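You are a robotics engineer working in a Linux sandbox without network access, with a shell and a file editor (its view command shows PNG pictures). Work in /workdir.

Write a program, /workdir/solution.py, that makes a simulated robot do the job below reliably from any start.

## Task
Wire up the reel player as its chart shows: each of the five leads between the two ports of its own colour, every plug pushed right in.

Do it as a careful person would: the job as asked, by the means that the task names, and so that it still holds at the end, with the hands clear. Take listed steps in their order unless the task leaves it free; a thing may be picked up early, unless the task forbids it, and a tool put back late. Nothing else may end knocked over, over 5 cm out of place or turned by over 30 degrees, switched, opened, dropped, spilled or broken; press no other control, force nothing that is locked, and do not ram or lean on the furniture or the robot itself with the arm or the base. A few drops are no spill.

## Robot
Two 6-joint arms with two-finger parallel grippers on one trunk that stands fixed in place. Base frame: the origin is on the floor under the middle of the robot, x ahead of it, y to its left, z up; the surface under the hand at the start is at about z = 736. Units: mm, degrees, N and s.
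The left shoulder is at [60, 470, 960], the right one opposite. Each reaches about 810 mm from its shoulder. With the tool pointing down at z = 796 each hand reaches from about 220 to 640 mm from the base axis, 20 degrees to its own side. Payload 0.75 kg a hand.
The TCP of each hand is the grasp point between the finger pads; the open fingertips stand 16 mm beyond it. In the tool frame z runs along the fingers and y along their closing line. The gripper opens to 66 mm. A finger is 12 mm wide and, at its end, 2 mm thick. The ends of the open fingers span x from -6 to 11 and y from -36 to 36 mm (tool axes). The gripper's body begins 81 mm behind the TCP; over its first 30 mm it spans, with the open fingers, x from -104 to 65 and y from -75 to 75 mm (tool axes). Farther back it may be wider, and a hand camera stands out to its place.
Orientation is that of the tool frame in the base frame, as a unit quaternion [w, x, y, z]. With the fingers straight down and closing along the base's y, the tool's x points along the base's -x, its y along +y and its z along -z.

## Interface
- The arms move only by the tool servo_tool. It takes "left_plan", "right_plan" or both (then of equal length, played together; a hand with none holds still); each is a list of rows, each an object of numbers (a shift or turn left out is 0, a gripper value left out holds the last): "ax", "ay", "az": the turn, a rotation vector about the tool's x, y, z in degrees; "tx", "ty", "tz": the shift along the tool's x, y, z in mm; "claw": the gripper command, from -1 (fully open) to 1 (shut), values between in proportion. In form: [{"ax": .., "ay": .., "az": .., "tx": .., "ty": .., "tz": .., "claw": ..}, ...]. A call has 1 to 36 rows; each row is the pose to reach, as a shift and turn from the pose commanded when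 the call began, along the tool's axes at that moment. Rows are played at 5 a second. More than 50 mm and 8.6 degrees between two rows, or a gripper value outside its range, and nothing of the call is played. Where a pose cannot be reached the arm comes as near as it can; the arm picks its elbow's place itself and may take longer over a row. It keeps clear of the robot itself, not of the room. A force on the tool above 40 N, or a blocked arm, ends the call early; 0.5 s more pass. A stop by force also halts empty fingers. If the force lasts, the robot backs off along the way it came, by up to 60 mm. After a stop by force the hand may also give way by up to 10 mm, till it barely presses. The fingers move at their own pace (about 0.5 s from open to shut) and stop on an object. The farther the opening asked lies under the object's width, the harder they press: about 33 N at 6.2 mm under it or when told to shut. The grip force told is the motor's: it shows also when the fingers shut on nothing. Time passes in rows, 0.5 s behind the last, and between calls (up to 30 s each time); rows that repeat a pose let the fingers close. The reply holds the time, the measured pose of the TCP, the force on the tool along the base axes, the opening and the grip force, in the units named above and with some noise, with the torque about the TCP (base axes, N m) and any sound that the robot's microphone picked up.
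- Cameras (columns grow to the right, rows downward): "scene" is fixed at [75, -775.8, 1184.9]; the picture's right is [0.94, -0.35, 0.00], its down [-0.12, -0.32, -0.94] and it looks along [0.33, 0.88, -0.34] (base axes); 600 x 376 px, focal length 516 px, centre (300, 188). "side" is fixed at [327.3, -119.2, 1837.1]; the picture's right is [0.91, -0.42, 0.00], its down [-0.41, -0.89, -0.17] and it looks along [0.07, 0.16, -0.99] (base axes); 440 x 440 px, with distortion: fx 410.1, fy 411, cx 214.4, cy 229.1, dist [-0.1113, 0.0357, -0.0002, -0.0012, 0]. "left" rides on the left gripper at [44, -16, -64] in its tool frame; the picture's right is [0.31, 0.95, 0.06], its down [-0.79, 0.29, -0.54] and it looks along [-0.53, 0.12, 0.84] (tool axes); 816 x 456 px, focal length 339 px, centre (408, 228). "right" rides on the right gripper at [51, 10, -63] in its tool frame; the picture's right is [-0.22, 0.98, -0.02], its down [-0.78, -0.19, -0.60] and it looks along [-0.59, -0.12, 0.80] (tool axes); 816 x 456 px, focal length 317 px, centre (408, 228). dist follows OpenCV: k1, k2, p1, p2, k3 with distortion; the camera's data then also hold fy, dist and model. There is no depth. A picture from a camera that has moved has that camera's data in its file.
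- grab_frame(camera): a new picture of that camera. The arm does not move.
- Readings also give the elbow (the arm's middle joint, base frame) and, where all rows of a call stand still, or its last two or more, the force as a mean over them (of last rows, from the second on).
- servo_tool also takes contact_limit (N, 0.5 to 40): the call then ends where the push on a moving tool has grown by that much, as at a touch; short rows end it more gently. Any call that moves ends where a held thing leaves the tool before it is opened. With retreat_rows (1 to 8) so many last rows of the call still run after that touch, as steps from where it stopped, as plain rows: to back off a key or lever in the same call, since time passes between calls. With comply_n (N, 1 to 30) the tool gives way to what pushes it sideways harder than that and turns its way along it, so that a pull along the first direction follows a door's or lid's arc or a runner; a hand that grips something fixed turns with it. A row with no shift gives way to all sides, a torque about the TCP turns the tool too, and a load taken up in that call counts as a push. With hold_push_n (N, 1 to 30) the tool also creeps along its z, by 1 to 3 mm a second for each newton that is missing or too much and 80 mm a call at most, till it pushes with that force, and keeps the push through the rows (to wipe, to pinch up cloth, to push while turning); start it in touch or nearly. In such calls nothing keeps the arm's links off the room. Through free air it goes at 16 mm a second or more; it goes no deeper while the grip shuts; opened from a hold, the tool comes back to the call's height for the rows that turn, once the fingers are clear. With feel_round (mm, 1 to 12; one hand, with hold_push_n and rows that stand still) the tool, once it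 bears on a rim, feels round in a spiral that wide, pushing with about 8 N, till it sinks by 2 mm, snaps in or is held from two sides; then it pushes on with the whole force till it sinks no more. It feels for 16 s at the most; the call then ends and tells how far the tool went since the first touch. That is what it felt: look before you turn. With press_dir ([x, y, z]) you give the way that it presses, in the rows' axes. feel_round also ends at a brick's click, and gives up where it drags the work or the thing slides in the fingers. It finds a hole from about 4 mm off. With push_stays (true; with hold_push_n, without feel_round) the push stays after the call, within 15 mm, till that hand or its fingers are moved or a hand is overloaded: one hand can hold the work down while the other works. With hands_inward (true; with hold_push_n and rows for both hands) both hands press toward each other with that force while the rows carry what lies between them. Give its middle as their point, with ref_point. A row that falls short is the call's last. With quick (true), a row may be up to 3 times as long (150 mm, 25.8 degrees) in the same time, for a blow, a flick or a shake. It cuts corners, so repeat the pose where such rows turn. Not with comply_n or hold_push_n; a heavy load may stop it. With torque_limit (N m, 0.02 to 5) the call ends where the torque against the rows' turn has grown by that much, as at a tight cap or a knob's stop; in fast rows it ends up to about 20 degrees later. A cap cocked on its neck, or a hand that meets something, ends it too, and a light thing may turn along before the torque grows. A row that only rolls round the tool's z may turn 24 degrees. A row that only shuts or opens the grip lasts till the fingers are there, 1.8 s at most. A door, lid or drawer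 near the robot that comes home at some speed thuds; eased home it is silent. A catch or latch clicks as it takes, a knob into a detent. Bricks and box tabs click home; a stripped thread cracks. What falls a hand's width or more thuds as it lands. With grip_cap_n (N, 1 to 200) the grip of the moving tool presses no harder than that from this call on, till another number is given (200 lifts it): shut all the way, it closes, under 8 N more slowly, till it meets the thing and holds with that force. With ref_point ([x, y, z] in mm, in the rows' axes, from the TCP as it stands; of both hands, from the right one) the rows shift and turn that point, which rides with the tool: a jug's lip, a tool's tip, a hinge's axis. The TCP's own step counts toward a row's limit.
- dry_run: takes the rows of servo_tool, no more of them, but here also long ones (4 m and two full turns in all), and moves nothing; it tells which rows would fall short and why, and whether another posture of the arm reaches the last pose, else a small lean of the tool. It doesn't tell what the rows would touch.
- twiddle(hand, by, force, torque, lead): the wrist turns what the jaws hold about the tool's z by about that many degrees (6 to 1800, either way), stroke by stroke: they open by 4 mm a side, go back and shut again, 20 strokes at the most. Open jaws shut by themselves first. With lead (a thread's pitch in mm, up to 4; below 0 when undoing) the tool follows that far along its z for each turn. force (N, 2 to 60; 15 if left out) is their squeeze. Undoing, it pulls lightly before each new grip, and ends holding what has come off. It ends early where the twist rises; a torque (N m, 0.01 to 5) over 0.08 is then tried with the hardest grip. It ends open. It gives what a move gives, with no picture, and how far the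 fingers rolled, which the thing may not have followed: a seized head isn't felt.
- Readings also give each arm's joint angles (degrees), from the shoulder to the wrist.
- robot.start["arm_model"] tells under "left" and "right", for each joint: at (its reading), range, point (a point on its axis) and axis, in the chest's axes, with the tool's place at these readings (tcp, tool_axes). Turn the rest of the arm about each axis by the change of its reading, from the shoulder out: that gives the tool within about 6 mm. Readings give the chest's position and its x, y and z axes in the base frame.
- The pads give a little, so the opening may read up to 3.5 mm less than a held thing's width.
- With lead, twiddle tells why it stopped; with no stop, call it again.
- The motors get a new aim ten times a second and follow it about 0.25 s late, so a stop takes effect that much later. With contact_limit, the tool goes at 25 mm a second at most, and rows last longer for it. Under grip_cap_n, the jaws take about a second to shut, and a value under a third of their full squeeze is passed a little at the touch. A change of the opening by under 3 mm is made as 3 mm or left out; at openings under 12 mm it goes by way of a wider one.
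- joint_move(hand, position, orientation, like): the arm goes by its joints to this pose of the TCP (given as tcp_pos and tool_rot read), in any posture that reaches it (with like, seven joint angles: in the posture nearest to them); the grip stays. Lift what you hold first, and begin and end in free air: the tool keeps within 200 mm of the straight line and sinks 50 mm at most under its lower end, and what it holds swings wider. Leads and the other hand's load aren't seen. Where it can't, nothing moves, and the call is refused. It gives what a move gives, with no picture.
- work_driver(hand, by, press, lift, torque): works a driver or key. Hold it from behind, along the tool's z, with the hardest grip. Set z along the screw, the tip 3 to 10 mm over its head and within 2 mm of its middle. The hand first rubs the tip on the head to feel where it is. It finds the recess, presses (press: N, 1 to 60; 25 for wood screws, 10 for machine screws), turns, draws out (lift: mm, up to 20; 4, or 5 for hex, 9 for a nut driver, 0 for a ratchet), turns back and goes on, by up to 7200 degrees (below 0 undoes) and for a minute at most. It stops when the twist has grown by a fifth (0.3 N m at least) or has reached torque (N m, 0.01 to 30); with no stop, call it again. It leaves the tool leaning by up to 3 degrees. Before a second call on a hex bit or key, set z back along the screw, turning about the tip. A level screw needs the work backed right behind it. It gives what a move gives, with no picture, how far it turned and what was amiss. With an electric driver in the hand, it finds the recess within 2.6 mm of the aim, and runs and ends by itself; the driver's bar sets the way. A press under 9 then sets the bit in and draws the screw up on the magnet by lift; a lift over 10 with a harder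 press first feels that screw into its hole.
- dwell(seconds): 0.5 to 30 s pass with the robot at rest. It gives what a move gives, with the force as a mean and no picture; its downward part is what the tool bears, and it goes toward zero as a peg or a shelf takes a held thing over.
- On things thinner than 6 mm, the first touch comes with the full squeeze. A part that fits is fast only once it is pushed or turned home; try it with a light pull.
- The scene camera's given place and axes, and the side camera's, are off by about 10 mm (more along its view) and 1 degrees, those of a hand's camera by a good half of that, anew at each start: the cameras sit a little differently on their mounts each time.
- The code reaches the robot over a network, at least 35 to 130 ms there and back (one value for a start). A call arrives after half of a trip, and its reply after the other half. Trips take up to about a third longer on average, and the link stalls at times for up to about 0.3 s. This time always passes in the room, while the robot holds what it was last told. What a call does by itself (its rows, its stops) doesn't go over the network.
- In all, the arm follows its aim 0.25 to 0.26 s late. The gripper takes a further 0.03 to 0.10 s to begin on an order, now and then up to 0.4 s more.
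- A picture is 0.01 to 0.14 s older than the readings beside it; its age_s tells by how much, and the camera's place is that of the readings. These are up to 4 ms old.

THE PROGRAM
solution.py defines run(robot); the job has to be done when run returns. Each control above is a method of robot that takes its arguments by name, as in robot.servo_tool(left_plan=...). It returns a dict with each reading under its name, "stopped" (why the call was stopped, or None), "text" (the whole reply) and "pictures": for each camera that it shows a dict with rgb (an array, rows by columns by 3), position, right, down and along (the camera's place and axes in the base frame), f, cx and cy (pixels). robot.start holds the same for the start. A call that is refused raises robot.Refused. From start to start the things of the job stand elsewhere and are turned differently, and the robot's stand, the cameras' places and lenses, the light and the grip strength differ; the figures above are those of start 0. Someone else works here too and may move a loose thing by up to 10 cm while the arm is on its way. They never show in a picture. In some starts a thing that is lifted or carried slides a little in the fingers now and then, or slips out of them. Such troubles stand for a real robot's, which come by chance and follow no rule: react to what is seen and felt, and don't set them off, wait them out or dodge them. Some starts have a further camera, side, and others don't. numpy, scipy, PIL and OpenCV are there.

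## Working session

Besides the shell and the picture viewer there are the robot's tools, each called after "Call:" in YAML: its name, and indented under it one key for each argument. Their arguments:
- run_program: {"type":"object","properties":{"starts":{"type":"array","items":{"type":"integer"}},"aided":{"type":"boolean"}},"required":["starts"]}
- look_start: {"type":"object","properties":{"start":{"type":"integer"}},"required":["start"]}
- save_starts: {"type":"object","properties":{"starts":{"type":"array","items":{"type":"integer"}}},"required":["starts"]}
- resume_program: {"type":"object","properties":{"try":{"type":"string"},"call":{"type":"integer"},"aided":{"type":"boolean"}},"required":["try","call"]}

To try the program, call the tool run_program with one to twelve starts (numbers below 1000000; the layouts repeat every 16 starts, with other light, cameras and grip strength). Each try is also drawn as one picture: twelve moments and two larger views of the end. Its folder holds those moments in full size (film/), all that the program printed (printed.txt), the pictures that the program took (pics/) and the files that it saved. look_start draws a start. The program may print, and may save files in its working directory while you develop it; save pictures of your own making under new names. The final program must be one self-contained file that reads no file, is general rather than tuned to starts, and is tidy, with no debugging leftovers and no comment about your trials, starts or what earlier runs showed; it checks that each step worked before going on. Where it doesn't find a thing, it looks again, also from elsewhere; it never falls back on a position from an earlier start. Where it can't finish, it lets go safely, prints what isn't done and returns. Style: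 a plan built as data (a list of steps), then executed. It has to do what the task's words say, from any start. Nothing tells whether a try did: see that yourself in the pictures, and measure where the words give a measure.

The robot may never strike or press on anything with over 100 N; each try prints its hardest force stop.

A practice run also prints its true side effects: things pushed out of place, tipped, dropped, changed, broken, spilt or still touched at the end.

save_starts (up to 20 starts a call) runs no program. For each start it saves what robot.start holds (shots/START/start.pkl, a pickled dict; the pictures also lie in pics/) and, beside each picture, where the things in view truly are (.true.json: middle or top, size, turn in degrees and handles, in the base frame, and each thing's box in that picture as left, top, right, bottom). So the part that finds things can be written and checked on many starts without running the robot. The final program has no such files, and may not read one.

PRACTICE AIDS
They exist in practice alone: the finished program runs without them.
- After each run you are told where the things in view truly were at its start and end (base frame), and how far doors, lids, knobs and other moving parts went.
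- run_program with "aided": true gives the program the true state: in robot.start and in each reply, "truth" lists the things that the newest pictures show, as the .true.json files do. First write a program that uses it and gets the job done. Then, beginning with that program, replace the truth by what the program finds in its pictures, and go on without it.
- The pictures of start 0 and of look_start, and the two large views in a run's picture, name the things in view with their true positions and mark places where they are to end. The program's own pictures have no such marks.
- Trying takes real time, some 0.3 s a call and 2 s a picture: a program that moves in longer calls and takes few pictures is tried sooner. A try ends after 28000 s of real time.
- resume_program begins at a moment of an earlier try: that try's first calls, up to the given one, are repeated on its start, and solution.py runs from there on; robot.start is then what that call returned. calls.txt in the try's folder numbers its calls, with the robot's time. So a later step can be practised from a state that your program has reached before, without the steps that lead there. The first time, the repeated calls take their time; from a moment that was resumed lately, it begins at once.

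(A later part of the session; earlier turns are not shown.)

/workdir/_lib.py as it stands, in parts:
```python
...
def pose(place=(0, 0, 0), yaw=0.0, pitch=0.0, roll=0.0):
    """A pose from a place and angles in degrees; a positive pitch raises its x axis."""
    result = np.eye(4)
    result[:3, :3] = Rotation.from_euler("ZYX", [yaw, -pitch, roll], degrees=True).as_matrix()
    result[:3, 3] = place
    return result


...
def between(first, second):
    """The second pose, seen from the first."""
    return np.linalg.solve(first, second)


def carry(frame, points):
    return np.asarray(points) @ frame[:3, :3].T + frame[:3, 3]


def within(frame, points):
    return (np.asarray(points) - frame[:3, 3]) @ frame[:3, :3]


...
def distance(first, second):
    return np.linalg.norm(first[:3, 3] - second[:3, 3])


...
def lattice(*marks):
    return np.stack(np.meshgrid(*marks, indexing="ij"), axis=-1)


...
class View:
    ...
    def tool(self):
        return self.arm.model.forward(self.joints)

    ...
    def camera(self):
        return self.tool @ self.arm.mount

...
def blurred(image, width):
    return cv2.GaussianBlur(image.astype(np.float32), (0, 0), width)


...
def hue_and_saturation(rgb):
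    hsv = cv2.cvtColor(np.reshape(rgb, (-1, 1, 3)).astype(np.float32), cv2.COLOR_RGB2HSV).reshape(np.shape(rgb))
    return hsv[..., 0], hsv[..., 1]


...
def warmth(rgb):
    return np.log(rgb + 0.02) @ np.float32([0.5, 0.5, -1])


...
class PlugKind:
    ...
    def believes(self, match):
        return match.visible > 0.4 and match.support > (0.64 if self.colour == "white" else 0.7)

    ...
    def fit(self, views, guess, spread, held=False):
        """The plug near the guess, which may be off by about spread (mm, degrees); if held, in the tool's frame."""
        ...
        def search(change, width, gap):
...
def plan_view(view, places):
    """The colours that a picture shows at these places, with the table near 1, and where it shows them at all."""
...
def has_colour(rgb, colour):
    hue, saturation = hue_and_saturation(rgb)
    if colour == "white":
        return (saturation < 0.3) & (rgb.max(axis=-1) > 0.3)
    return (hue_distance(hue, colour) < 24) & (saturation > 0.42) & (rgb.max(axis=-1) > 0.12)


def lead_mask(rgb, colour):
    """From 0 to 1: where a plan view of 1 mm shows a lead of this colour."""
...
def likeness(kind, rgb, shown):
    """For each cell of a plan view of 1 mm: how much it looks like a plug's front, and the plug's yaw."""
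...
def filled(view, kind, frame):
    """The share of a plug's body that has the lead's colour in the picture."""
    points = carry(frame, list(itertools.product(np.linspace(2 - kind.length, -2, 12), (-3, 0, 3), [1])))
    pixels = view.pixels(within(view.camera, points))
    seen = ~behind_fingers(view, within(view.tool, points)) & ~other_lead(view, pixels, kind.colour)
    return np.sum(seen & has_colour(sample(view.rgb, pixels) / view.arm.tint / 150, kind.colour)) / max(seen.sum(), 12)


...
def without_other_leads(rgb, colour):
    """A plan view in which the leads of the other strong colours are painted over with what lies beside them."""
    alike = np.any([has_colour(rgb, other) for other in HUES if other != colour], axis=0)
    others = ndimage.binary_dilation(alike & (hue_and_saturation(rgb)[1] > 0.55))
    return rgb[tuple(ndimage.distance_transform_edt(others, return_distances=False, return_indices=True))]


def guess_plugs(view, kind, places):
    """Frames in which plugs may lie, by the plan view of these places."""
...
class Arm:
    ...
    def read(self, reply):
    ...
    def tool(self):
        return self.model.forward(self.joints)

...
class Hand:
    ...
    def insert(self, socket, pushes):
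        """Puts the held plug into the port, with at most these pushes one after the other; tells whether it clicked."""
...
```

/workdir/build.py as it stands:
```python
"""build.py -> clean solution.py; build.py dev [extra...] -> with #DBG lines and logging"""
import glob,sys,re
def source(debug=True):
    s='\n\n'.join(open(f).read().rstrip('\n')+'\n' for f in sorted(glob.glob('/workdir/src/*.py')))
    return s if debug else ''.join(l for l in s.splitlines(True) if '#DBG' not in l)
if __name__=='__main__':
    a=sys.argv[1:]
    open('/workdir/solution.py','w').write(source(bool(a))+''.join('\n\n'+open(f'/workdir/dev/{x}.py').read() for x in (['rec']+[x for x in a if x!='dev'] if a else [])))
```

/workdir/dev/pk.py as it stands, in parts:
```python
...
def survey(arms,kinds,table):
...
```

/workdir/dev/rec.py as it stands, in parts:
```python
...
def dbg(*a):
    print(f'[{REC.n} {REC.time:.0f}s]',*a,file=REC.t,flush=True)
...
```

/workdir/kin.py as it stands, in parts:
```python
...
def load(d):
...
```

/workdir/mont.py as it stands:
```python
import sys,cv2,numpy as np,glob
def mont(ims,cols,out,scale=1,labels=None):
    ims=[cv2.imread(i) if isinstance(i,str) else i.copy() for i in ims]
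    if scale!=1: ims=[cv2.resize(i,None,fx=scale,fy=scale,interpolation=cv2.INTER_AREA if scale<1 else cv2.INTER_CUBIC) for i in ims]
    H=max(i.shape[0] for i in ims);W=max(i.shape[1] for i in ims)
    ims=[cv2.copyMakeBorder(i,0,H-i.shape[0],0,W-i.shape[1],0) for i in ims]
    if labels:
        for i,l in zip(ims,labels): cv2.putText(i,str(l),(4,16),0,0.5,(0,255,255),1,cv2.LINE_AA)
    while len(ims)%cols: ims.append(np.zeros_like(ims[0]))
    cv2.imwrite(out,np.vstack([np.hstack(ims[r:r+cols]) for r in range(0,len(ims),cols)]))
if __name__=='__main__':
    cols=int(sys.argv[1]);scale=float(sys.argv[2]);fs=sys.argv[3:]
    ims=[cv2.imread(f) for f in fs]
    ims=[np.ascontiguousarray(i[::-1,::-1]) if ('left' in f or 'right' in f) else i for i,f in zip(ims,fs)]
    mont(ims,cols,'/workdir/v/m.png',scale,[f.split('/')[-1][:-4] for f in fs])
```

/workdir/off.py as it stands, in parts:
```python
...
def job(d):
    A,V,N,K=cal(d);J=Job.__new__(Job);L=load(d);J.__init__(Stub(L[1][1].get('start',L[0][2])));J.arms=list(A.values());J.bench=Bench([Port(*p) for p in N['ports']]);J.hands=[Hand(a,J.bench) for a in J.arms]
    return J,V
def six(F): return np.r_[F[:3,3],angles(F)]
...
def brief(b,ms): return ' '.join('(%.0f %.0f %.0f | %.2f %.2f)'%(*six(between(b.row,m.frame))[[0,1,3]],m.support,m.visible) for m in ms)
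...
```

```bash
cd /workdir && cat src/40_plugs*; sed -n 1,200p src/20_pictures*
```

```text
# ---------------------------------------------------------------- plugs
# A plug's frame lies in the front face of its body, with x along the metal tip. Pushed home, it is the port's frame.

# Sides of the body; its length, width and height; the boot's length and diameters; the tip's length, width and height.
SOUND_PLUG = (6, (26.7, 11.8, 11.8), (12.2, 8.25, 5.85), (13.0, 3.25, 3.25))
PLUG_SIZES = {
    "white": SOUND_PLUG,
    "yellow": (4, (28.8, 20.1, 11.0), (9.7, 7.8, 5.85), (8.7, 14.0, 4.5)),
    "blue": (4, (28.7, 16.2, 9.45), (9.7, 7.6, 5.9), (8.7, 12.0, 4.5)),
    "green": (8, (26.6, 12.1, 12.1), (12.2, 8.2, 5.8), (8.8, 5.0, 5.0)),
    "red": SOUND_PLUG,
}
CHROMA = {"red": (1, -0.6, -0.4), "yellow": (0.4, 0.6, -1), "green": (-0.6, 1, -0.4), "blue": (-1, 0, 1)}
ON_EDGE = 60.0  # a flat plug that has tipped farther can only be taken by its faces
DEGREES = np.repeat([1, np.pi / 180], 3)
SCATTER = np.vstack([np.zeros(6), np.random.default_rng(0).normal(size=(3000, 6))])


def polygon(sides, width):
    turns = (np.arange(sides) + 0.5) * 2 * np.pi / sides
    return np.c_[np.sin(turns), np.cos(turns)] * width / 2


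def rectangle(width, height, rounding):
    return polygon(12, 2 * rounding) + np.sign(polygon(12, 1)) * [width / 2 - rounding, height / 2 - rounding]


def solid(*sections):
    """The corners of a convex part, from pairs of a place along x and the section there."""
    return np.vstack([np.insert(section, 0, x, axis=1) for x, section in sections])


def bevelled(length, section, bevel):
    end = section * (1 - bevel / section.max(axis=0))
    return solid((-length, end), (bevel - length, section), (-bevel, section), (0, end))


def inside(corners, pixels, margin):
    faces = ConvexHull(corners, qhull_options="QJ").equations
    return (pixels @ faces[:, :2].T + faces[:, 2]).max(axis=1) < margin


def face_up(frame):
    """A plug is the same upside down: of its two frames, the one with less roll."""
    return frame @ pose(roll=180 * (frame[2, 2] < 0))


def warmth(rgb):
    return np.log(rgb + 0.02) @ np.float32([0.5, 0.5, -1])


def paleness(rgb):
    """The white lead is both lighter and warmer than the table."""
    return np.log(rgb.mean(axis=-1) + 0.02) + 2.5 * warmth(rgb)


def other_lead(view, pixels, colour):
    """Which pixels have the strong colour of another lead. White turns brownish in the shade."""
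    rgb = sample(view.rgb, pixels) / view.arm.tint
    hue, saturation = hue_and_saturation(rgb)
    alike = np.any([hue_distance(hue, other) < 22 for other in HUES if other != colour], axis=0)
    return alike & (saturation > (0.7 if colour == "white" else 0.55)) & (rgb.max(axis=-1) > 30)


@dataclass
class Match:
    """A plug's pose, the share of its visible outline that the pictures bear out, and the share that is visible."""
    frame: np.ndarray
    support: float = 0.0
    visible: float = 0.0
    views: tuple = ()


class PlugKind:
    """The plugs of one lead: body, boot, first bit of cable and metal tip."""

    def __init__(self, colour, scale):
        sides, (length, width, height), (boot, thick, thin), (tip, tip_width, tip_height) = PLUG_SIZES[colour]
        if sides == 4:
            body, blade = bevelled(length, rectangle(width, height, 1.2), 0.7), rectangle(tip_width, tip_height, 0.3)
            metal = solid((0, blade), (tip, blade))
        else:
            body, pin = bevelled(length, polygon(sides, width), 0.4), polygon(12, tip_width)
            metal = solid((0, pin), (tip - 0.7, pin), (tip, 0.7 * pin))
        self.parts = [scale * part for part in (
            body, solid((-length, polygon(16, thick)), (-length - boot, polygon(16, thin))),
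            solid((-length - boot, polygon(12, 4.2)), (-length - boot - 10, polygon(12, 4.2))), metal)]
        self.colour, self.round, self.tip = colour, sides > 4, tip * scale
        self.length, self.width, self.height = np.ptp(self.parts[0], axis=0)
        self.middle, self.section = pose((-self.length / 2, 0, 0)), polygon(sides, self.width)

    def believes(self, match):
        return match.visible > 0.4 and match.support > (0.64 if self.colour == "white" else 0.7)

    def tipped(self, frame):
        """By how many degrees a flat plug in this frame is off lying on one of its faces."""
        return 0.0 if self.round else angles(face_up(frame))[2]

    def rolled(self, frame, roll):
        """The frame of a plug on the table, tipped over one of its long edges."""
        height = np.ptp(carry(pose(roll=roll), self.parts[0])[:, 2])
        return raised(frame, (height - self.height) / 2) @ pose(roll=roll)

    def covered(self, view, held):
        """Whether another lead lies over a plug that has this frame in the tool's."""
        along, across = np.linspace(2 - self.length, -4, 16), np.linspace(-0.3, 0.3, 5) * self.width
        top = carry(held, lattice(along, across, [0.35 * self.height]))
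        pixels = view.pixels(within(view.arm.mount, top))
        rgb = sample(view.rgb, pixels) / view.arm.tint
        pale = hue_and_saturation(rgb)[1] < {"white": 0, "yellow": 0.5}.get(self.colour, 0.25)
        white = pale & (warmth(rgb / 150) > 0) & (rgb.max(axis=-1) > 30)
        return np.mean((white | other_lead(view, pixels, self.colour)) & ~behind_fingers(view, top)) > 0.12

    def edge_image(self, view):
        """The picture in a form that rises on the way out of such a plug."""
        rgb = blurred(view.rgb, 0.8) / view.arm.tint
        if self.colour == "white":
            return -rgb.mean(axis=2) * (1 + 2 * np.clip(warmth(rgb / 150), -0.05, 0.1))
        return -rgb @ np.float32(CHROMA[self.colour])

    def creases(self, eye):
        """Points on the edges between those faces of the body that are turned to the eye, and their directions."""
        front, back = solid((0, self.section)), solid((-self.length, self.section))
        middles = (front + np.roll(front, 1, axis=0)) / 2
        facing = (unit(eye - middles) * unit(middles)).sum(axis=1) > 0.2
        end = back if eye[0] < 0 else front
        lengthwise, across = np.c_[front, back], np.c_[end, np.roll(end, 1, axis=0)]
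        return np.vstack([lengthwise[facing & np.roll(facing, -1)], across[facing]]).reshape(-1, 2, 3)

    def outline(self, view, in_tool):
        """The visible points of the edges in the plug's frame, their normals in the picture,
        how far each may as well be a fall as a rise, and the share of the points that is visible."""
        in_camera = between(view.arm.mount, in_tool)
        corners = [view.pixels(carry(in_camera, part)) for part in self.parts]
        white, found = self.colour == "white", []

        def add(points, normals, either, part):
            pixels = view.pixels(carry(in_camera, points))
            covered = np.any([inside(corners[other], pixels, 1) for other in {0, 1, 2} - {part}], axis=0)
            found.append(np.c_[points, normals, np.full(len(points), either)][~covered])

        for part in (0, 1, 3) if white else (0, 1):
            shares, normals = outline(corners[part], 2.0)
            add(shares @ self.parts[part], -normals if part == 3 else normals, 0.5 * white, part)
        for edge in self.creases(within(in_camera, (0, 0, 0))) if white else ():
            along = np.subtract(*view.pixels(carry(in_camera, edge)))
            points = np.linspace(*edge, 3 + int(min(np.linalg.norm(along), 200) / 6))[1:-1]
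            add(points, np.tile(unit(along[::-1] * [1, -1]), (len(points), 1)), 1.0, 0)
        found = np.vstack(found)
        places = carry(in_camera, found[:, :3])
        pixels = view.pixels(places)
        seen = (view.shows(pixels) & ~behind_fingers(view, carry(view.arm.mount, 0.95 * places))
                & ~other_lead(view, pixels - found[:, 3:5], self.colour))
        return found[seen, :3], found[seen, 3:5], found[seen, 5], seen.sum() / max(len(seen), 1)

    def fit(self, views, guess, spread, held=False):
        """The plug near the guess, which may be off by about spread (mm, degrees); if held, in the tool's frame."""
        images = [self.edge_image(view) for view in views]
        tools = [np.eye(4) if held else view.tool for view in views]
        middles = [between(tool @ view.arm.mount, guess @ self.middle) for view, tool in zip(views, tools)]
        spread = spread * DEGREES

        def frame(change):
            return guess @ self.middle @ screw(change * spread) @ np.linalg.inv(self.middle)

        def project(k, points, changes):
            steps = np.atleast_2d(changes) * spread
            turned = within(self.middle, points) @ Rotation.from_rotvec(-steps[:, 3:]).as_matrix()
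            return views[k].pixels(carry(middles[k], turned + steps[:, None, :3]))

        def outlines(change):
            return [self.outline(view, between(tool, frame(change))) for view, tool in zip(views, tools)]

        def search(change, width, gap):
            changes, contrasts = change + width * SCATTER, [np.zeros((len(SCATTER), 1))]
            for k, (points, normals, either, _) in enumerate(outlines(change)):
                few = slice(0, None, 1 + len(points) // 50)
                pixels, step = project(k, points[few], changes), gap * normals[few]
                rise = np.tanh((sample(images[k], pixels + step) - sample(images[k], pixels - step)) / 30)
                contrasts.append(np.maximum(rise, -either[few] * rise))
            return changes[np.argmax(np.hstack(contrasts).mean(axis=1) - 0.003 * (changes ** 2).sum(axis=1))]

        def refine(change):
            for reach in (5, 3, 2, 2):
                found, edges = outlines(change), []
                for k, (points, normals, either, _) in enumerate(found):
                    pixels = project(k, points, change)[0]
                    shift, strength = find_edges(images[k], pixels, normals, reach, either[:, None])
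                    edges.append((k, points, normals, pixels + shift[:, None] * normals, strength))
                strength = np.concatenate([edge[-1] for edge in edges])
                if len(strength) < 12:
                    return Match(guess)
                weights = np.clip((strength - 3) / 5, 0, 1)

                def gaps(change):
                    return np.concatenate([((project(k, points, change)[0] - seen) * normals).sum(axis=1)
                                           for k, points, normals, seen, _ in edges])

                def misfit(change):
                    return np.r_[softened(weights * gaps(change), reach / 3), change]

                change = least_squares(misfit, change, max_nfev=8).x
            support = np.mean(weights * np.exp(-gaps(change) ** 2))
            return Match(frame(change), support, max(visible for *_, visible in found), tuple(views))

        starts = np.zeros(6), search(search(np.zeros(6), 1.0, 4.0), 0.35, 2.0)
        return max(map(refine, starts), key=lambda match: match.support)
# ---------------------------------------------------------------- pictures


def told_camera(picture):
    return pose_from_axes(picture["position"], [picture["right"], picture["down"], picture["along"]])


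class View:
    """A picture of a hand camera, with the arm's joints and opening at that moment."""

    def __init__(self, arm, picture):
        self.arm, self.opening = arm, arm.opening
        self.rgb = np.asarray(picture["rgb"])
        self.focal = picture["f"]
        self.centre = np.array([picture["cx"], picture["cy"]]) - 0.5
        exact = arm.chain.inverse(told_camera(picture) @ np.linalg.inv(arm.told_mount), arm.joints)
        self.joints = arm.joints if exact is None else exact

    @property
    def tool(self):
        return self.arm.model.forward(self.joints)

    @property
    def camera(self):
        return self.tool @ self.arm.mount

    def pixels(self, points):
        """Where points, given in the camera's own frame, lie in the picture."""
        return self.centre + self.focal * points[..., :2] / np.maximum(points[..., 2:], 1.0)

    def rays(self, pixels):
        return unit(np.insert((pixels - self.centre) / self.focal, 2, 1.0, axis=-1))

    def shows(self, pixels, margin=3):
        return np.all((pixels > margin) & (pixels < np.array(self.rgb.shape[1::-1]) - 1 - margin), axis=-1)


def blurred(image, width):
    return cv2.GaussianBlur(image.astype(np.float32), (0, 0), width)


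def sample(image, pixels):
    if image.ndim == 3:
        return np.stack([sample(image[..., k], pixels) for k in range(image.shape[2])], axis=-1)
    return ndimage.map_coordinates(image, [pixels[..., 1], pixels[..., 0]], np.float32, order=1, mode="nearest")


def outline(corners, spacing=3.0):
    """Points along the convex hull of pixels: their shares of each corner, and their outward normals."""
    hull = cv2.convexHull(corners.astype(np.float32), returnPoints=False).ravel()
    sides = corners[np.roll(hull, -1)] - corners[hull]
    ends = np.r_[0, np.cumsum(np.linalg.norm(sides, axis=1) + 1e-9)]
    count = int(np.clip(ends[-1] / spacing, 8, 400))
    marks = (np.arange(count) + 0.5) * ends[-1] / count
    side = np.searchsorted(ends, marks) - 1
    part = ((marks - ends[side]) / np.diff(ends)[side])[:, None]
    pick = np.eye(len(corners))
    return (1 - part) * pick[hull[side]] + part * pick[np.roll(hull, -1)[side]], unit(sides[side, ::-1] * [1, -1])


def find_edges(image, pixels, normals, reach, either=0.0):
    """How far along each normal the clearest near rise lies, and its strength; a fall counts by the share either."""
    marks = np.arange(-reach - 1, reach + 1.1, 0.5)
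    profile = sample(image, pixels[:, None] + marks[:, None] * normals[:, None])
    rise = profile[:, 2:] - profile[:, :-2]
    rise = np.maximum(rise, -either * rise)
    before, middle, after = rise[:, :-2], rise[:, 1:-1], rise[:, 2:]
    marks = marks[2:-2]
    peaks = np.where((middle >= before) & (middle > after), np.maximum(middle, 0), 0)
    best = np.arange(len(pixels)), np.argmax(peaks * np.exp(-(marks / reach) ** 2), axis=1)
    bend = np.minimum(before - 2 * middle + after, -1e-6)[best]
    return marks[best[1]] + np.clip(0.25 * (before - after)[best] / bend, -0.25, 0.25), peaks[best]
```

```bash
cd /workdir && cat > d38.py <<'E'
from off import *
J,V=job('runs/030_start122');B=J.bench;K=B.kinds['white']
ims=[];L=[]
def go(n,T):
    n=max(k for k in V if k<=n);v=V[n]
    T=B.row@pose((T[0],T[1],K.height/2),T[2])
    grid=np.moveaxis(np.mgrid[-70:50,-60:60],0,-1)+T[:2,3]
    places=np.insert(grid,2,B.table+K.height/2,axis=2)
    big=np.insert(np.moveaxis(np.mgrid[-270:150,-210:210],0,-1)+T[:2,3],2,B.table+K.height/2,axis=2)
    rgb,shown=plan_view(v,big);r2=without_other_leads(rgb,'white')
    sc,yw=likeness(K,r2,shown);m=lead_mask(r2,'white')
    s=np.s_[200:320,150:270]
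    f=K.fit([v],T,(2.5,1.5,1.5,8,2,4))
    print(n,'score near',sc[262:279,202:219].max().round(2),'fit',brief(B,[f]),'filled %.2f'%filled(v,K,f.frame))
    print('   guesses',[tuple(six(between(B.row,g))[[0,1,3]].round().astype(int).tolist()) for g in guess_plugs(v,K,big)])
    for a in (np.clip(rgb[s][...,::-1]*170,0,255),np.dstack([m[s]*255]*3),np.dstack([np.clip(sc[s],0,1)*255]*3)):
        ims.append(cv2.resize(np.ascontiguousarray(a.astype('u1')[::-1,::-1]),None,fx=2,fy=2));L.append(str(n))
for n in (112,116,119,122): go(n,(-16,217,-8))
for n in (449,627,1206,1254): go(n,(-18,224.5,-38))
mont(ims,6,'v/m.png',1,L)
E
OPENBLAS_NUM_THREADS=1 python3 d38.py
```

```text
112 score near 0.0 fit (-16 217 -8 | 0.00 0.00) filled 0.00
   guesses [(34, 397, -4), (42, 404, 20), (85, 388, 92), (85, 355, -100), (93, 377, 68), (93, 365, -68), (103, 199, -100), (-4, 403, 172), (106, 261, 92), (76, 399, 116)]
115 score near 0.14 fit (-16 216 -8 | 0.85 1.00) filled 1.00
   guesses [(44, 118, 148), (54, 371, -124), (77, 94, -36), (72, 105, -20), (-162, 312, 4), (29, 402, 20), (74, 430, -100), (-153, 241, -156), (20, 394, -4), (38, 346, -148)]
118 score near 0.34 fit (-16 216 -8 | 0.87 1.00) filled 1.00
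   guesses [(73, 47, -84), (74, 72, 84), (75, 99, -84), (75, 126, 84), (74, 82, 84), (66, 91, 100), (-165, 310, 4), (83, 120, 68), (-26, 145, -12), (106, 46, -116)]
122 score near 0.0 fit (-16 217 -8 | 0.00 0.00) filled 0.00
   guesses [(-162, 314, -148), (128, 166, -180), (-138, 231, 4), (135, 159, -164), (87, 95, -116), (130, 19, -92), (-148, 244, -148), (126, 46, 108), (134, 89, -172), (96, 143, 84)]
449 score near 0.3 fit (-18 224 -38 | 0.70 0.90) filled 0.91
   guesses [(73, 72, 84), (103, 36, 100), (73, 53, -84), (73, 103, -84), (-3, 63, -12), (65, 30, -100), (73, 131, 84), (82, 123, 68), (103, 26, 100), (73, 39, -84)]
627 score near 0.46 fit (-18 224 -38 | 0.78 1.00) filled 1.00
   guesses [(-163, 248, -172), (73, 73, -36), (38, 360, 12), (46, 99, 124), (-127, 256, 12), (0, 350, -172), (99, 66, 100), (9, 357, 148), (-17, 359, 164), (66, 80, 108)]
1206 score near 0.3 fit (-18 225 -37 | 0.87 0.63) filled 0.94
   guesses [(130, 139, 172), (46, 436, -92), (136, 131, -172), (72, 402, 68), (66, 381, -100), (66, 413, 92), (73, 392, -68), (32, 361, -12), (-6, 224, -28), (-43, 243, 156)]
1254 score near 0.43 fit (-19 224 -45 | 0.68 0.77) filled 0.97
   guesses [(35, 412, -148), (70, 397, 92), (29, 360, -4), (76, 375, -68), (-38, 241, 148), (38, 355, -100), (77, 387, 68), (68, 365, -84), (93, 269, 92), (96, 181, -84)]
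```

View /workdir/v/m.png

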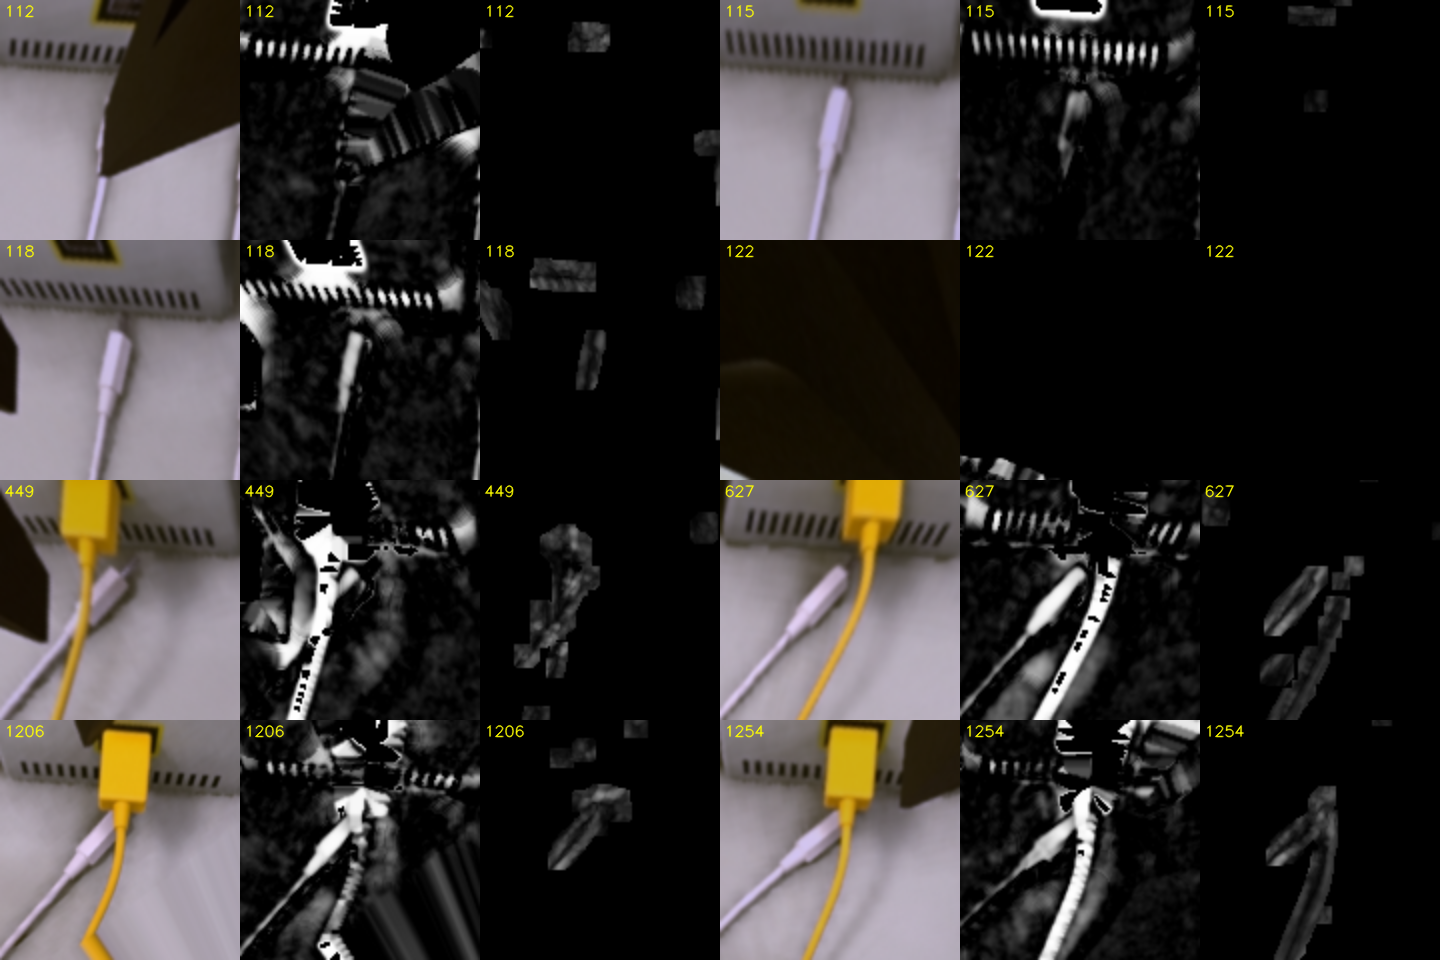

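```bash
cd /workdir && cat > d39.py <<'E'
from off import *
import re,os
out=[]
for d in sorted(glob.glob('runs/02[2349]_*')+glob.glob('runs/030_*')):
    try: J,V=job(d)
    except Exception as e: print(d,'skip',e);continue
    B=J.bench;K=B.kinds['white']
    txt=open(d+'/dbg.txt').read()
    m=re.search(r'\[(\d+)[^\]]*\] white (.*)',txt);n=int(m.group(1))
    P=[tuple(map(float,x)) for x in re.findall(r'\((\S+) (\S+) (\S+) \| (\S+) (\S+)\)',m.group(2))]
    ns=sorted(k for k in V if k<=n)[-8:]
    D=[]
    for p in P[:2]:
        F=B.row@pose((p[0],p[1],K.height/2),p[2])
        for k in ns:
            body=carry(F,lattice(np.linspace(-24,-3,8),[-2,0,2],[3]));side=carry(F,lattice(np.linspace(-24,-3,8),[-14,-11,11,14],[-5]))
            pts=np.vstack([body.reshape(-1,3),side.reshape(-1,3)])
            rgb,sh=plan_view(V[k],pts)
            if sh.all():
                a,b=np.median(rgb[:24],0),np.median(rgb[24:],0)
                D.append((np.log(a.mean()/b.mean()),warmth(a)-warmth(b)))
    print(d[5:],len(P),[p[3] for p in P],np.median(D,0) if D else None,flush=True)
    for v in V.values(): v.truth=None
    for a in J.arms: a.robot=None
    out.append((d,B,[V[k] for k in ns],P))
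pickle.dump(out,open('v/survey.pkl','wb'))
E
OPENBLAS_NUM_THREADS=1 timeout 560 python3 d39.py
```

```text
022_start24 3 [0.92, 0.92, 0.66] [0.41 0.06]
022_start26 2 [0.92, 0.86] [0.34 0.03]
022_start27 2 [0.88, 0.88] [ 0.48 -0.01]
022_start29 2 [0.91, 0.9] [0.29 0.02]
022_start34 2 [0.85, 0.91] [ 0.53 -0.02]
022_start35 2 [0.93, 0.88] [0.38 0.01]
022_start36 2 [0.91, 0.83] [0.3  0.03]
022_start37 2 [0.9, 0.81] [0.16 0.03]
022_start39 2 [0.96, 0.89] [0.51 0.01]
022_start44 2 [0.92, 0.87] [0.44 0.02]
022_start46 2 [0.86, 0.84] [0.32 0.03]
022_start47 2 [0.94, 0.91] [0.35 0.03]
023_start33 2 [0.93, 0.91] [0.55 0.02]
023_start35 3 [0.92, 0.88, 0.57] [0.38 0.01]
023_start36 2 [0.94, 0.82] [0.33 0.03]
023_start38 2 [0.9, 0.87] [0.23 0.03]
023_start48 2 [0.78, 0.7] [ 0.18 -0.03]
023_start51 2 [0.89, 0.86] [0.45 0.03]
023_start52 2 [0.94, 0.91] [0.27 0.01]
023_start53 2 [0.91, 0.84] [0.51 0.01]
023_start57 2 [0.91, 0.85] [0.28 0.05]
023_start60 2 [0.92, 0.91] [0.36 0.02]
023_start62 2 [0.92, 0.85] [0.4  0.04]
023_start63 2 [0.95, 0.91] [0.43 0.03]
024_start11210 2 [0.9, 0.83] [0.37 0.  ]
024_start12811 2 [0.9, 0.86] [0.42 0.01]
024_start14413 2 [0.93, 0.87] [0.4  0.02]
024_start16015 2 [0.95, 0.92] [0.32 0.03]
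024_start1603 2 [0.87, 0.85] [ 0.41 -0.06]
024_start17600 2 [0.92, 0.86] [0.48 0.07]
024_start19202 2 [0.93, 0.94] [0.47 0.04]
024_start3204 2 [0.9, 0.97] [0.54 0.  ]
024_start4805 2 [0.85, 0.85] [ 0.26 -0.03]
024_start6407 2 [0.95, 0.9] [0.38 0.03]
024_start8008 2 [0.9, 0.89] [ 0.45 -0.01]
024_start9609 2 [0.93, 0.91] [0.42 0.02]
029_start100 4 [0.89, 0.88, 0.6, 0.57] [0.35 0.05]
029_start101 2 [0.9, 0.85] [0.31 0.03]
029_start102 2 [0.91, 0.86] [0.54 0.02]
029_start103 2 [0.92, 0.85] [0.23 0.03]
029_start104 2 [0.93, 0.88] [0.2  0.03]
029_start105 2 [0.92, 0.92] [0.38 0.03]
029_start106 2 [0.87, 0.87] [ 0.45 -0.04]
029_start108 2 [0.95, 0.93] [0.27 0.  ]
029_start110 2 [0.91, 0.87] [0.29 0.03]
029_start111 2 [0.93, 0.89] [0.42 0.01]
029_start96 2 [0.87, 0.84] [0.31 0.02]
029_start99 2 [0.94, 0.89] [0.55 0.01]
030_start112 2 [0.89, 0.86] [0.3  0.01]
030_start113 3 [0.94, 0.91, 0.55] [0.25 0.  ]
030_start114 2 [0.92, 0.84] [0.37 0.04]
030_start115 2 [0.94, 0.88] [0.24 0.02]
030_start116 3 [0.89, 0.83, 0.57] [0.3  0.01]
030_start117 2 [0.91, 0.91] [0.47 0.03]
030_start120 2 [0.89, 0.87] [ 0.42 -0.02]
030_start121 2 [0.92, 0.91] [0.4  0.04]
030_start122 1 [0.89] [ 0.29 -0.1 ]
030_start123 2 [0.92, 0.85] [ 0.36 -0.  ]
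030_start125 3 [0.89, 0.84, 0.61] [ 0.3  -0.01]
030_start127 3 [0.97, 0.92, 0.62] [0.41 0.03]
```

```bash
cd /workdir && cat > d40.py <<'E'
from off import *
import re
S=pickle.load(open('v/survey.pkl','rb'));out=[]
for d,B,Vs,P in S:
    K=B.kinds['white'];P=[p[:3] for p in P[:2]]+([(-16,216,-8)] if '122' in d else [])
    T=[B.row@pose((p[0],p[1],K.height/2),p[2]) for p in P]
    items=[(v,T,'survey') for v in Vs]
    J,V=job(d);txt=open(d+'/dbg.txt').read().split('\n');ns=[];white=False
    for l in txt:
        m=re.match(r'\[(\d+)',l)
        if not m: continue
        n=int(m.group(1))
        if 'STEP' in l: white='white' in l;ns=[]
        if 'RELAY' in l or 'PRESS' in l: ns=[]
        if 'PRESS' in l: white=False
        if white and (' spot' in l or ' second' in l): ns.append(n)
        if white and ' lies' in l:
            x=list(map(float,re.search(r'lies \[(.*)\]',l).group(1).split()))
            items+=[(V[max(k for k in V if k<=q)],[B.row@pose(x[:3],x[3])],'later') for q in ns];ns=[]
    if '122' in d: items+=[(V[k],[B.row@pose((-18,224.5,5),-38)],'hard') for k in V if 447<k<520 or 1184<k<1226]
    for a in J.arms: a.robot=None
    for v,T,tag in items:
        v.truth=None
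        F=[m.frame for t in T if K.believes(m:=K.fit([v],t,(2.5,1.5,1.5,8,2,4))) and distance(m.frame,t)<8]
        if F: out.append((d[5:],B,v,F,tag))
print(len(out));pickle.dump(out,open('v/white.pkl','wb'))
E
OPENBLAS_NUM_THREADS=1 timeout 570 python3 d40.py; ls -la v/white.pkl
```

```text
553
-rw-r--r-- 1 agent agent 619432708 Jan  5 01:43 v/white.pkl
```

```bash
cd /workdir && cat > d41.py <<'E'
from off import *
import collections
S=pickle.load(open('v/white.pkl','rb'))
def mk(ws):
    def lead_mask(rgb, colour):
        if colour != "white":
            return np.float32(has_colour(rgb, colour))
        disc = cv2.getStructuringElement(cv2.MORPH_ELLIPSE, (21, 21));b=blurred(rgb,0.7);r=[]
        for w in ws:
            pale = np.where(hue_and_saturation(rgb)[1] < 0.3, np.log(b.mean(axis=-1) + 0.02) + w * warmth(b), -0.1)
            r.append(cv2.morphologyEx(pale, cv2.MORPH_TOPHAT, disc))
        return np.tanh(np.max(r,0) / 0.15) * has_colour(rgb, colour)
    return lead_mask
for ws in eval(sys.argv[1]):
    _lib.lead_mask=mk(ws);t=time.time();R=[]
    for d,B,v,F,tag in S:
        K=B.kinds['white']
        ray = v.tool[:3, :3] @ [-0.3, 0, 1];c = v.camera[:3, 3] + ray * (B.table - v.camera[2, 3]) / ray[2]
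        places=np.insert(np.moveaxis(np.mgrid[-210:210,-210:210],0,-1)+c[:2],2,B.table+K.height/2,axis=2)
        rgb,shown=plan_view(v,places);s0,yaws=likeness(K,without_other_leads(rgb,'white'),shown)
        w=within(B.row,places);ok=(w[...,0]<-3)|((w[...,0]<60)&((w[...,1]>B.left+38)|(w[...,1]<B.right-38)))
        row=[]
        for s in (s0.copy(),s0*ok):
            G=[]
            for _ in range(10):
                cell=np.unravel_index(s.argmax(),s.shape);G.append((s[cell],pose(places[cell],yaws[cell])))
                s[np.linalg.norm(places-places[cell],axis=2)<10]=0
            def good(g,f):
                e=six(between(f@K.middle,g@K.middle));return abs(e[0])<6 and abs(e[1])<4 and abs(e[3])<13
            row.append([max([sc for sc,g in G if good(g,f)],default=0) for f in F])
        R+=[(d,tag,a,b) for a,b in zip(*row)]
    print(ws,'%.0fs'%(time.time()-t))
    for tag in ('survey','later','hard'):
        r=np.array([x[2:] for x in R if x[1]==tag]);print('  ',tag,len(r),'all',(r[:,0]>.35).sum(),'masked',[(r[:,1]>q).sum() for q in(.35,.25,.15)],flush=True)
    c=collections.Counter(x[0] for x in R if x[3]<=.25);print('  ',c.most_common(8),flush=True)
E
export OPENBLAS_NUM_THREADS=1; (timeout 570 python3 d41.py "[(2.5,),(1.0,)]" > v/a.txt &) ; timeout 570 python3 d41.py "[(0,2.5),(0,)]" > v/b.txt; sleep 5; cat v/a.txt v/b.txt
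```

```text
Traceback (most recent call last):
  File "/workdir/d41.py", line 15, in <module>
    _lib.lead_mask=mk(ws);t=time.time();R=[]
    ^^^^
NameError: name '_lib' is not defined
Traceback (most recent call last):
  File "/workdir/d41.py", line 15, in <module>
    _lib.lead_mask=mk(ws);t=time.time();R=[]
    ^^^^
NameError: name '_lib' is not defined
```

```bash
cd /workdir && sed -i 's/^import collections/import collections,_lib/' d41.py; export OPENBLAS_NUM_THREADS=1; (timeout 560 python3 d41.py "[(2.5,),(1.0,)]" > v/a.txt &) ; sleep 3; timeout 560 python3 d41.py "[(0,2.5),(0,)]" > v/b.txt; sleep 5; cat v/a.txt v/b.txt
```

```text
(2.5,) 233s
   survey 602 all 422 masked [np.int64(431), np.int64(433), np.int64(433)]
   later 177 all 163 masked [np.int64(169), np.int64(169), np.int64(169)]
   hard 23 all 3 masked [np.int64(7), np.int64(8), np.int64(8)]
   [('030_start122', 22), ('023_start38', 6), ('030_start120', 6), ('022_start46', 5), ('029_start102', 5), ('029_start96', 5), ('022_start36', 4), ('023_start63', 4)]
(1.0,) 194s
   survey 602 all 424 masked [np.int64(433), np.int64(433), np.int64(433)]
   later 177 all 170 masked [np.int64(175), np.int64(175), np.int64(175)]
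   hard 23 all 10 masked [np.int64(14), np.int64(14), np.int64(14)]
   [('030_start122', 12), ('023_start38', 7), ('029_start102', 6), ('030_start120', 6), ('022_start46', 5), ('029_start100', 5), ('023_start63', 4), ('024_start16015', 4)]
(0, 2.5) 250s
   survey 602 all 425 masked [np.int64(435), np.int64(435), np.int64(435)]
   later 177 all 166 masked [np.int64(172), np.int64(172), np.int64(172)]
   hard 23 all 9 masked [np.int64(11), np.int64(11), np.int64(11)]
   [('030_start122', 15), ('023_start38', 6), ('030_start120', 6), ('022_start46', 5), ('029_start102', 5), ('023_start63', 4), ('024_start16015', 4), ('024_start3204', 4)]
(0,) 192s
   survey 602 all 421 masked [np.int64(432), np.int64(432), np.int64(432)]
   later 177 all 171 masked [np.int64(175), np.int64(175), np.int64(175)]
   hard 23 all 13 masked [np.int64(16), np.int64(16), np.int64(16)]
   [('030_start122', 10), ('023_start38', 7), ('029_start102', 6), ('030_start120', 6), ('022_start46', 5), ('023_start62', 4), ('023_start63', 4), ('024_start16015', 4)]
```

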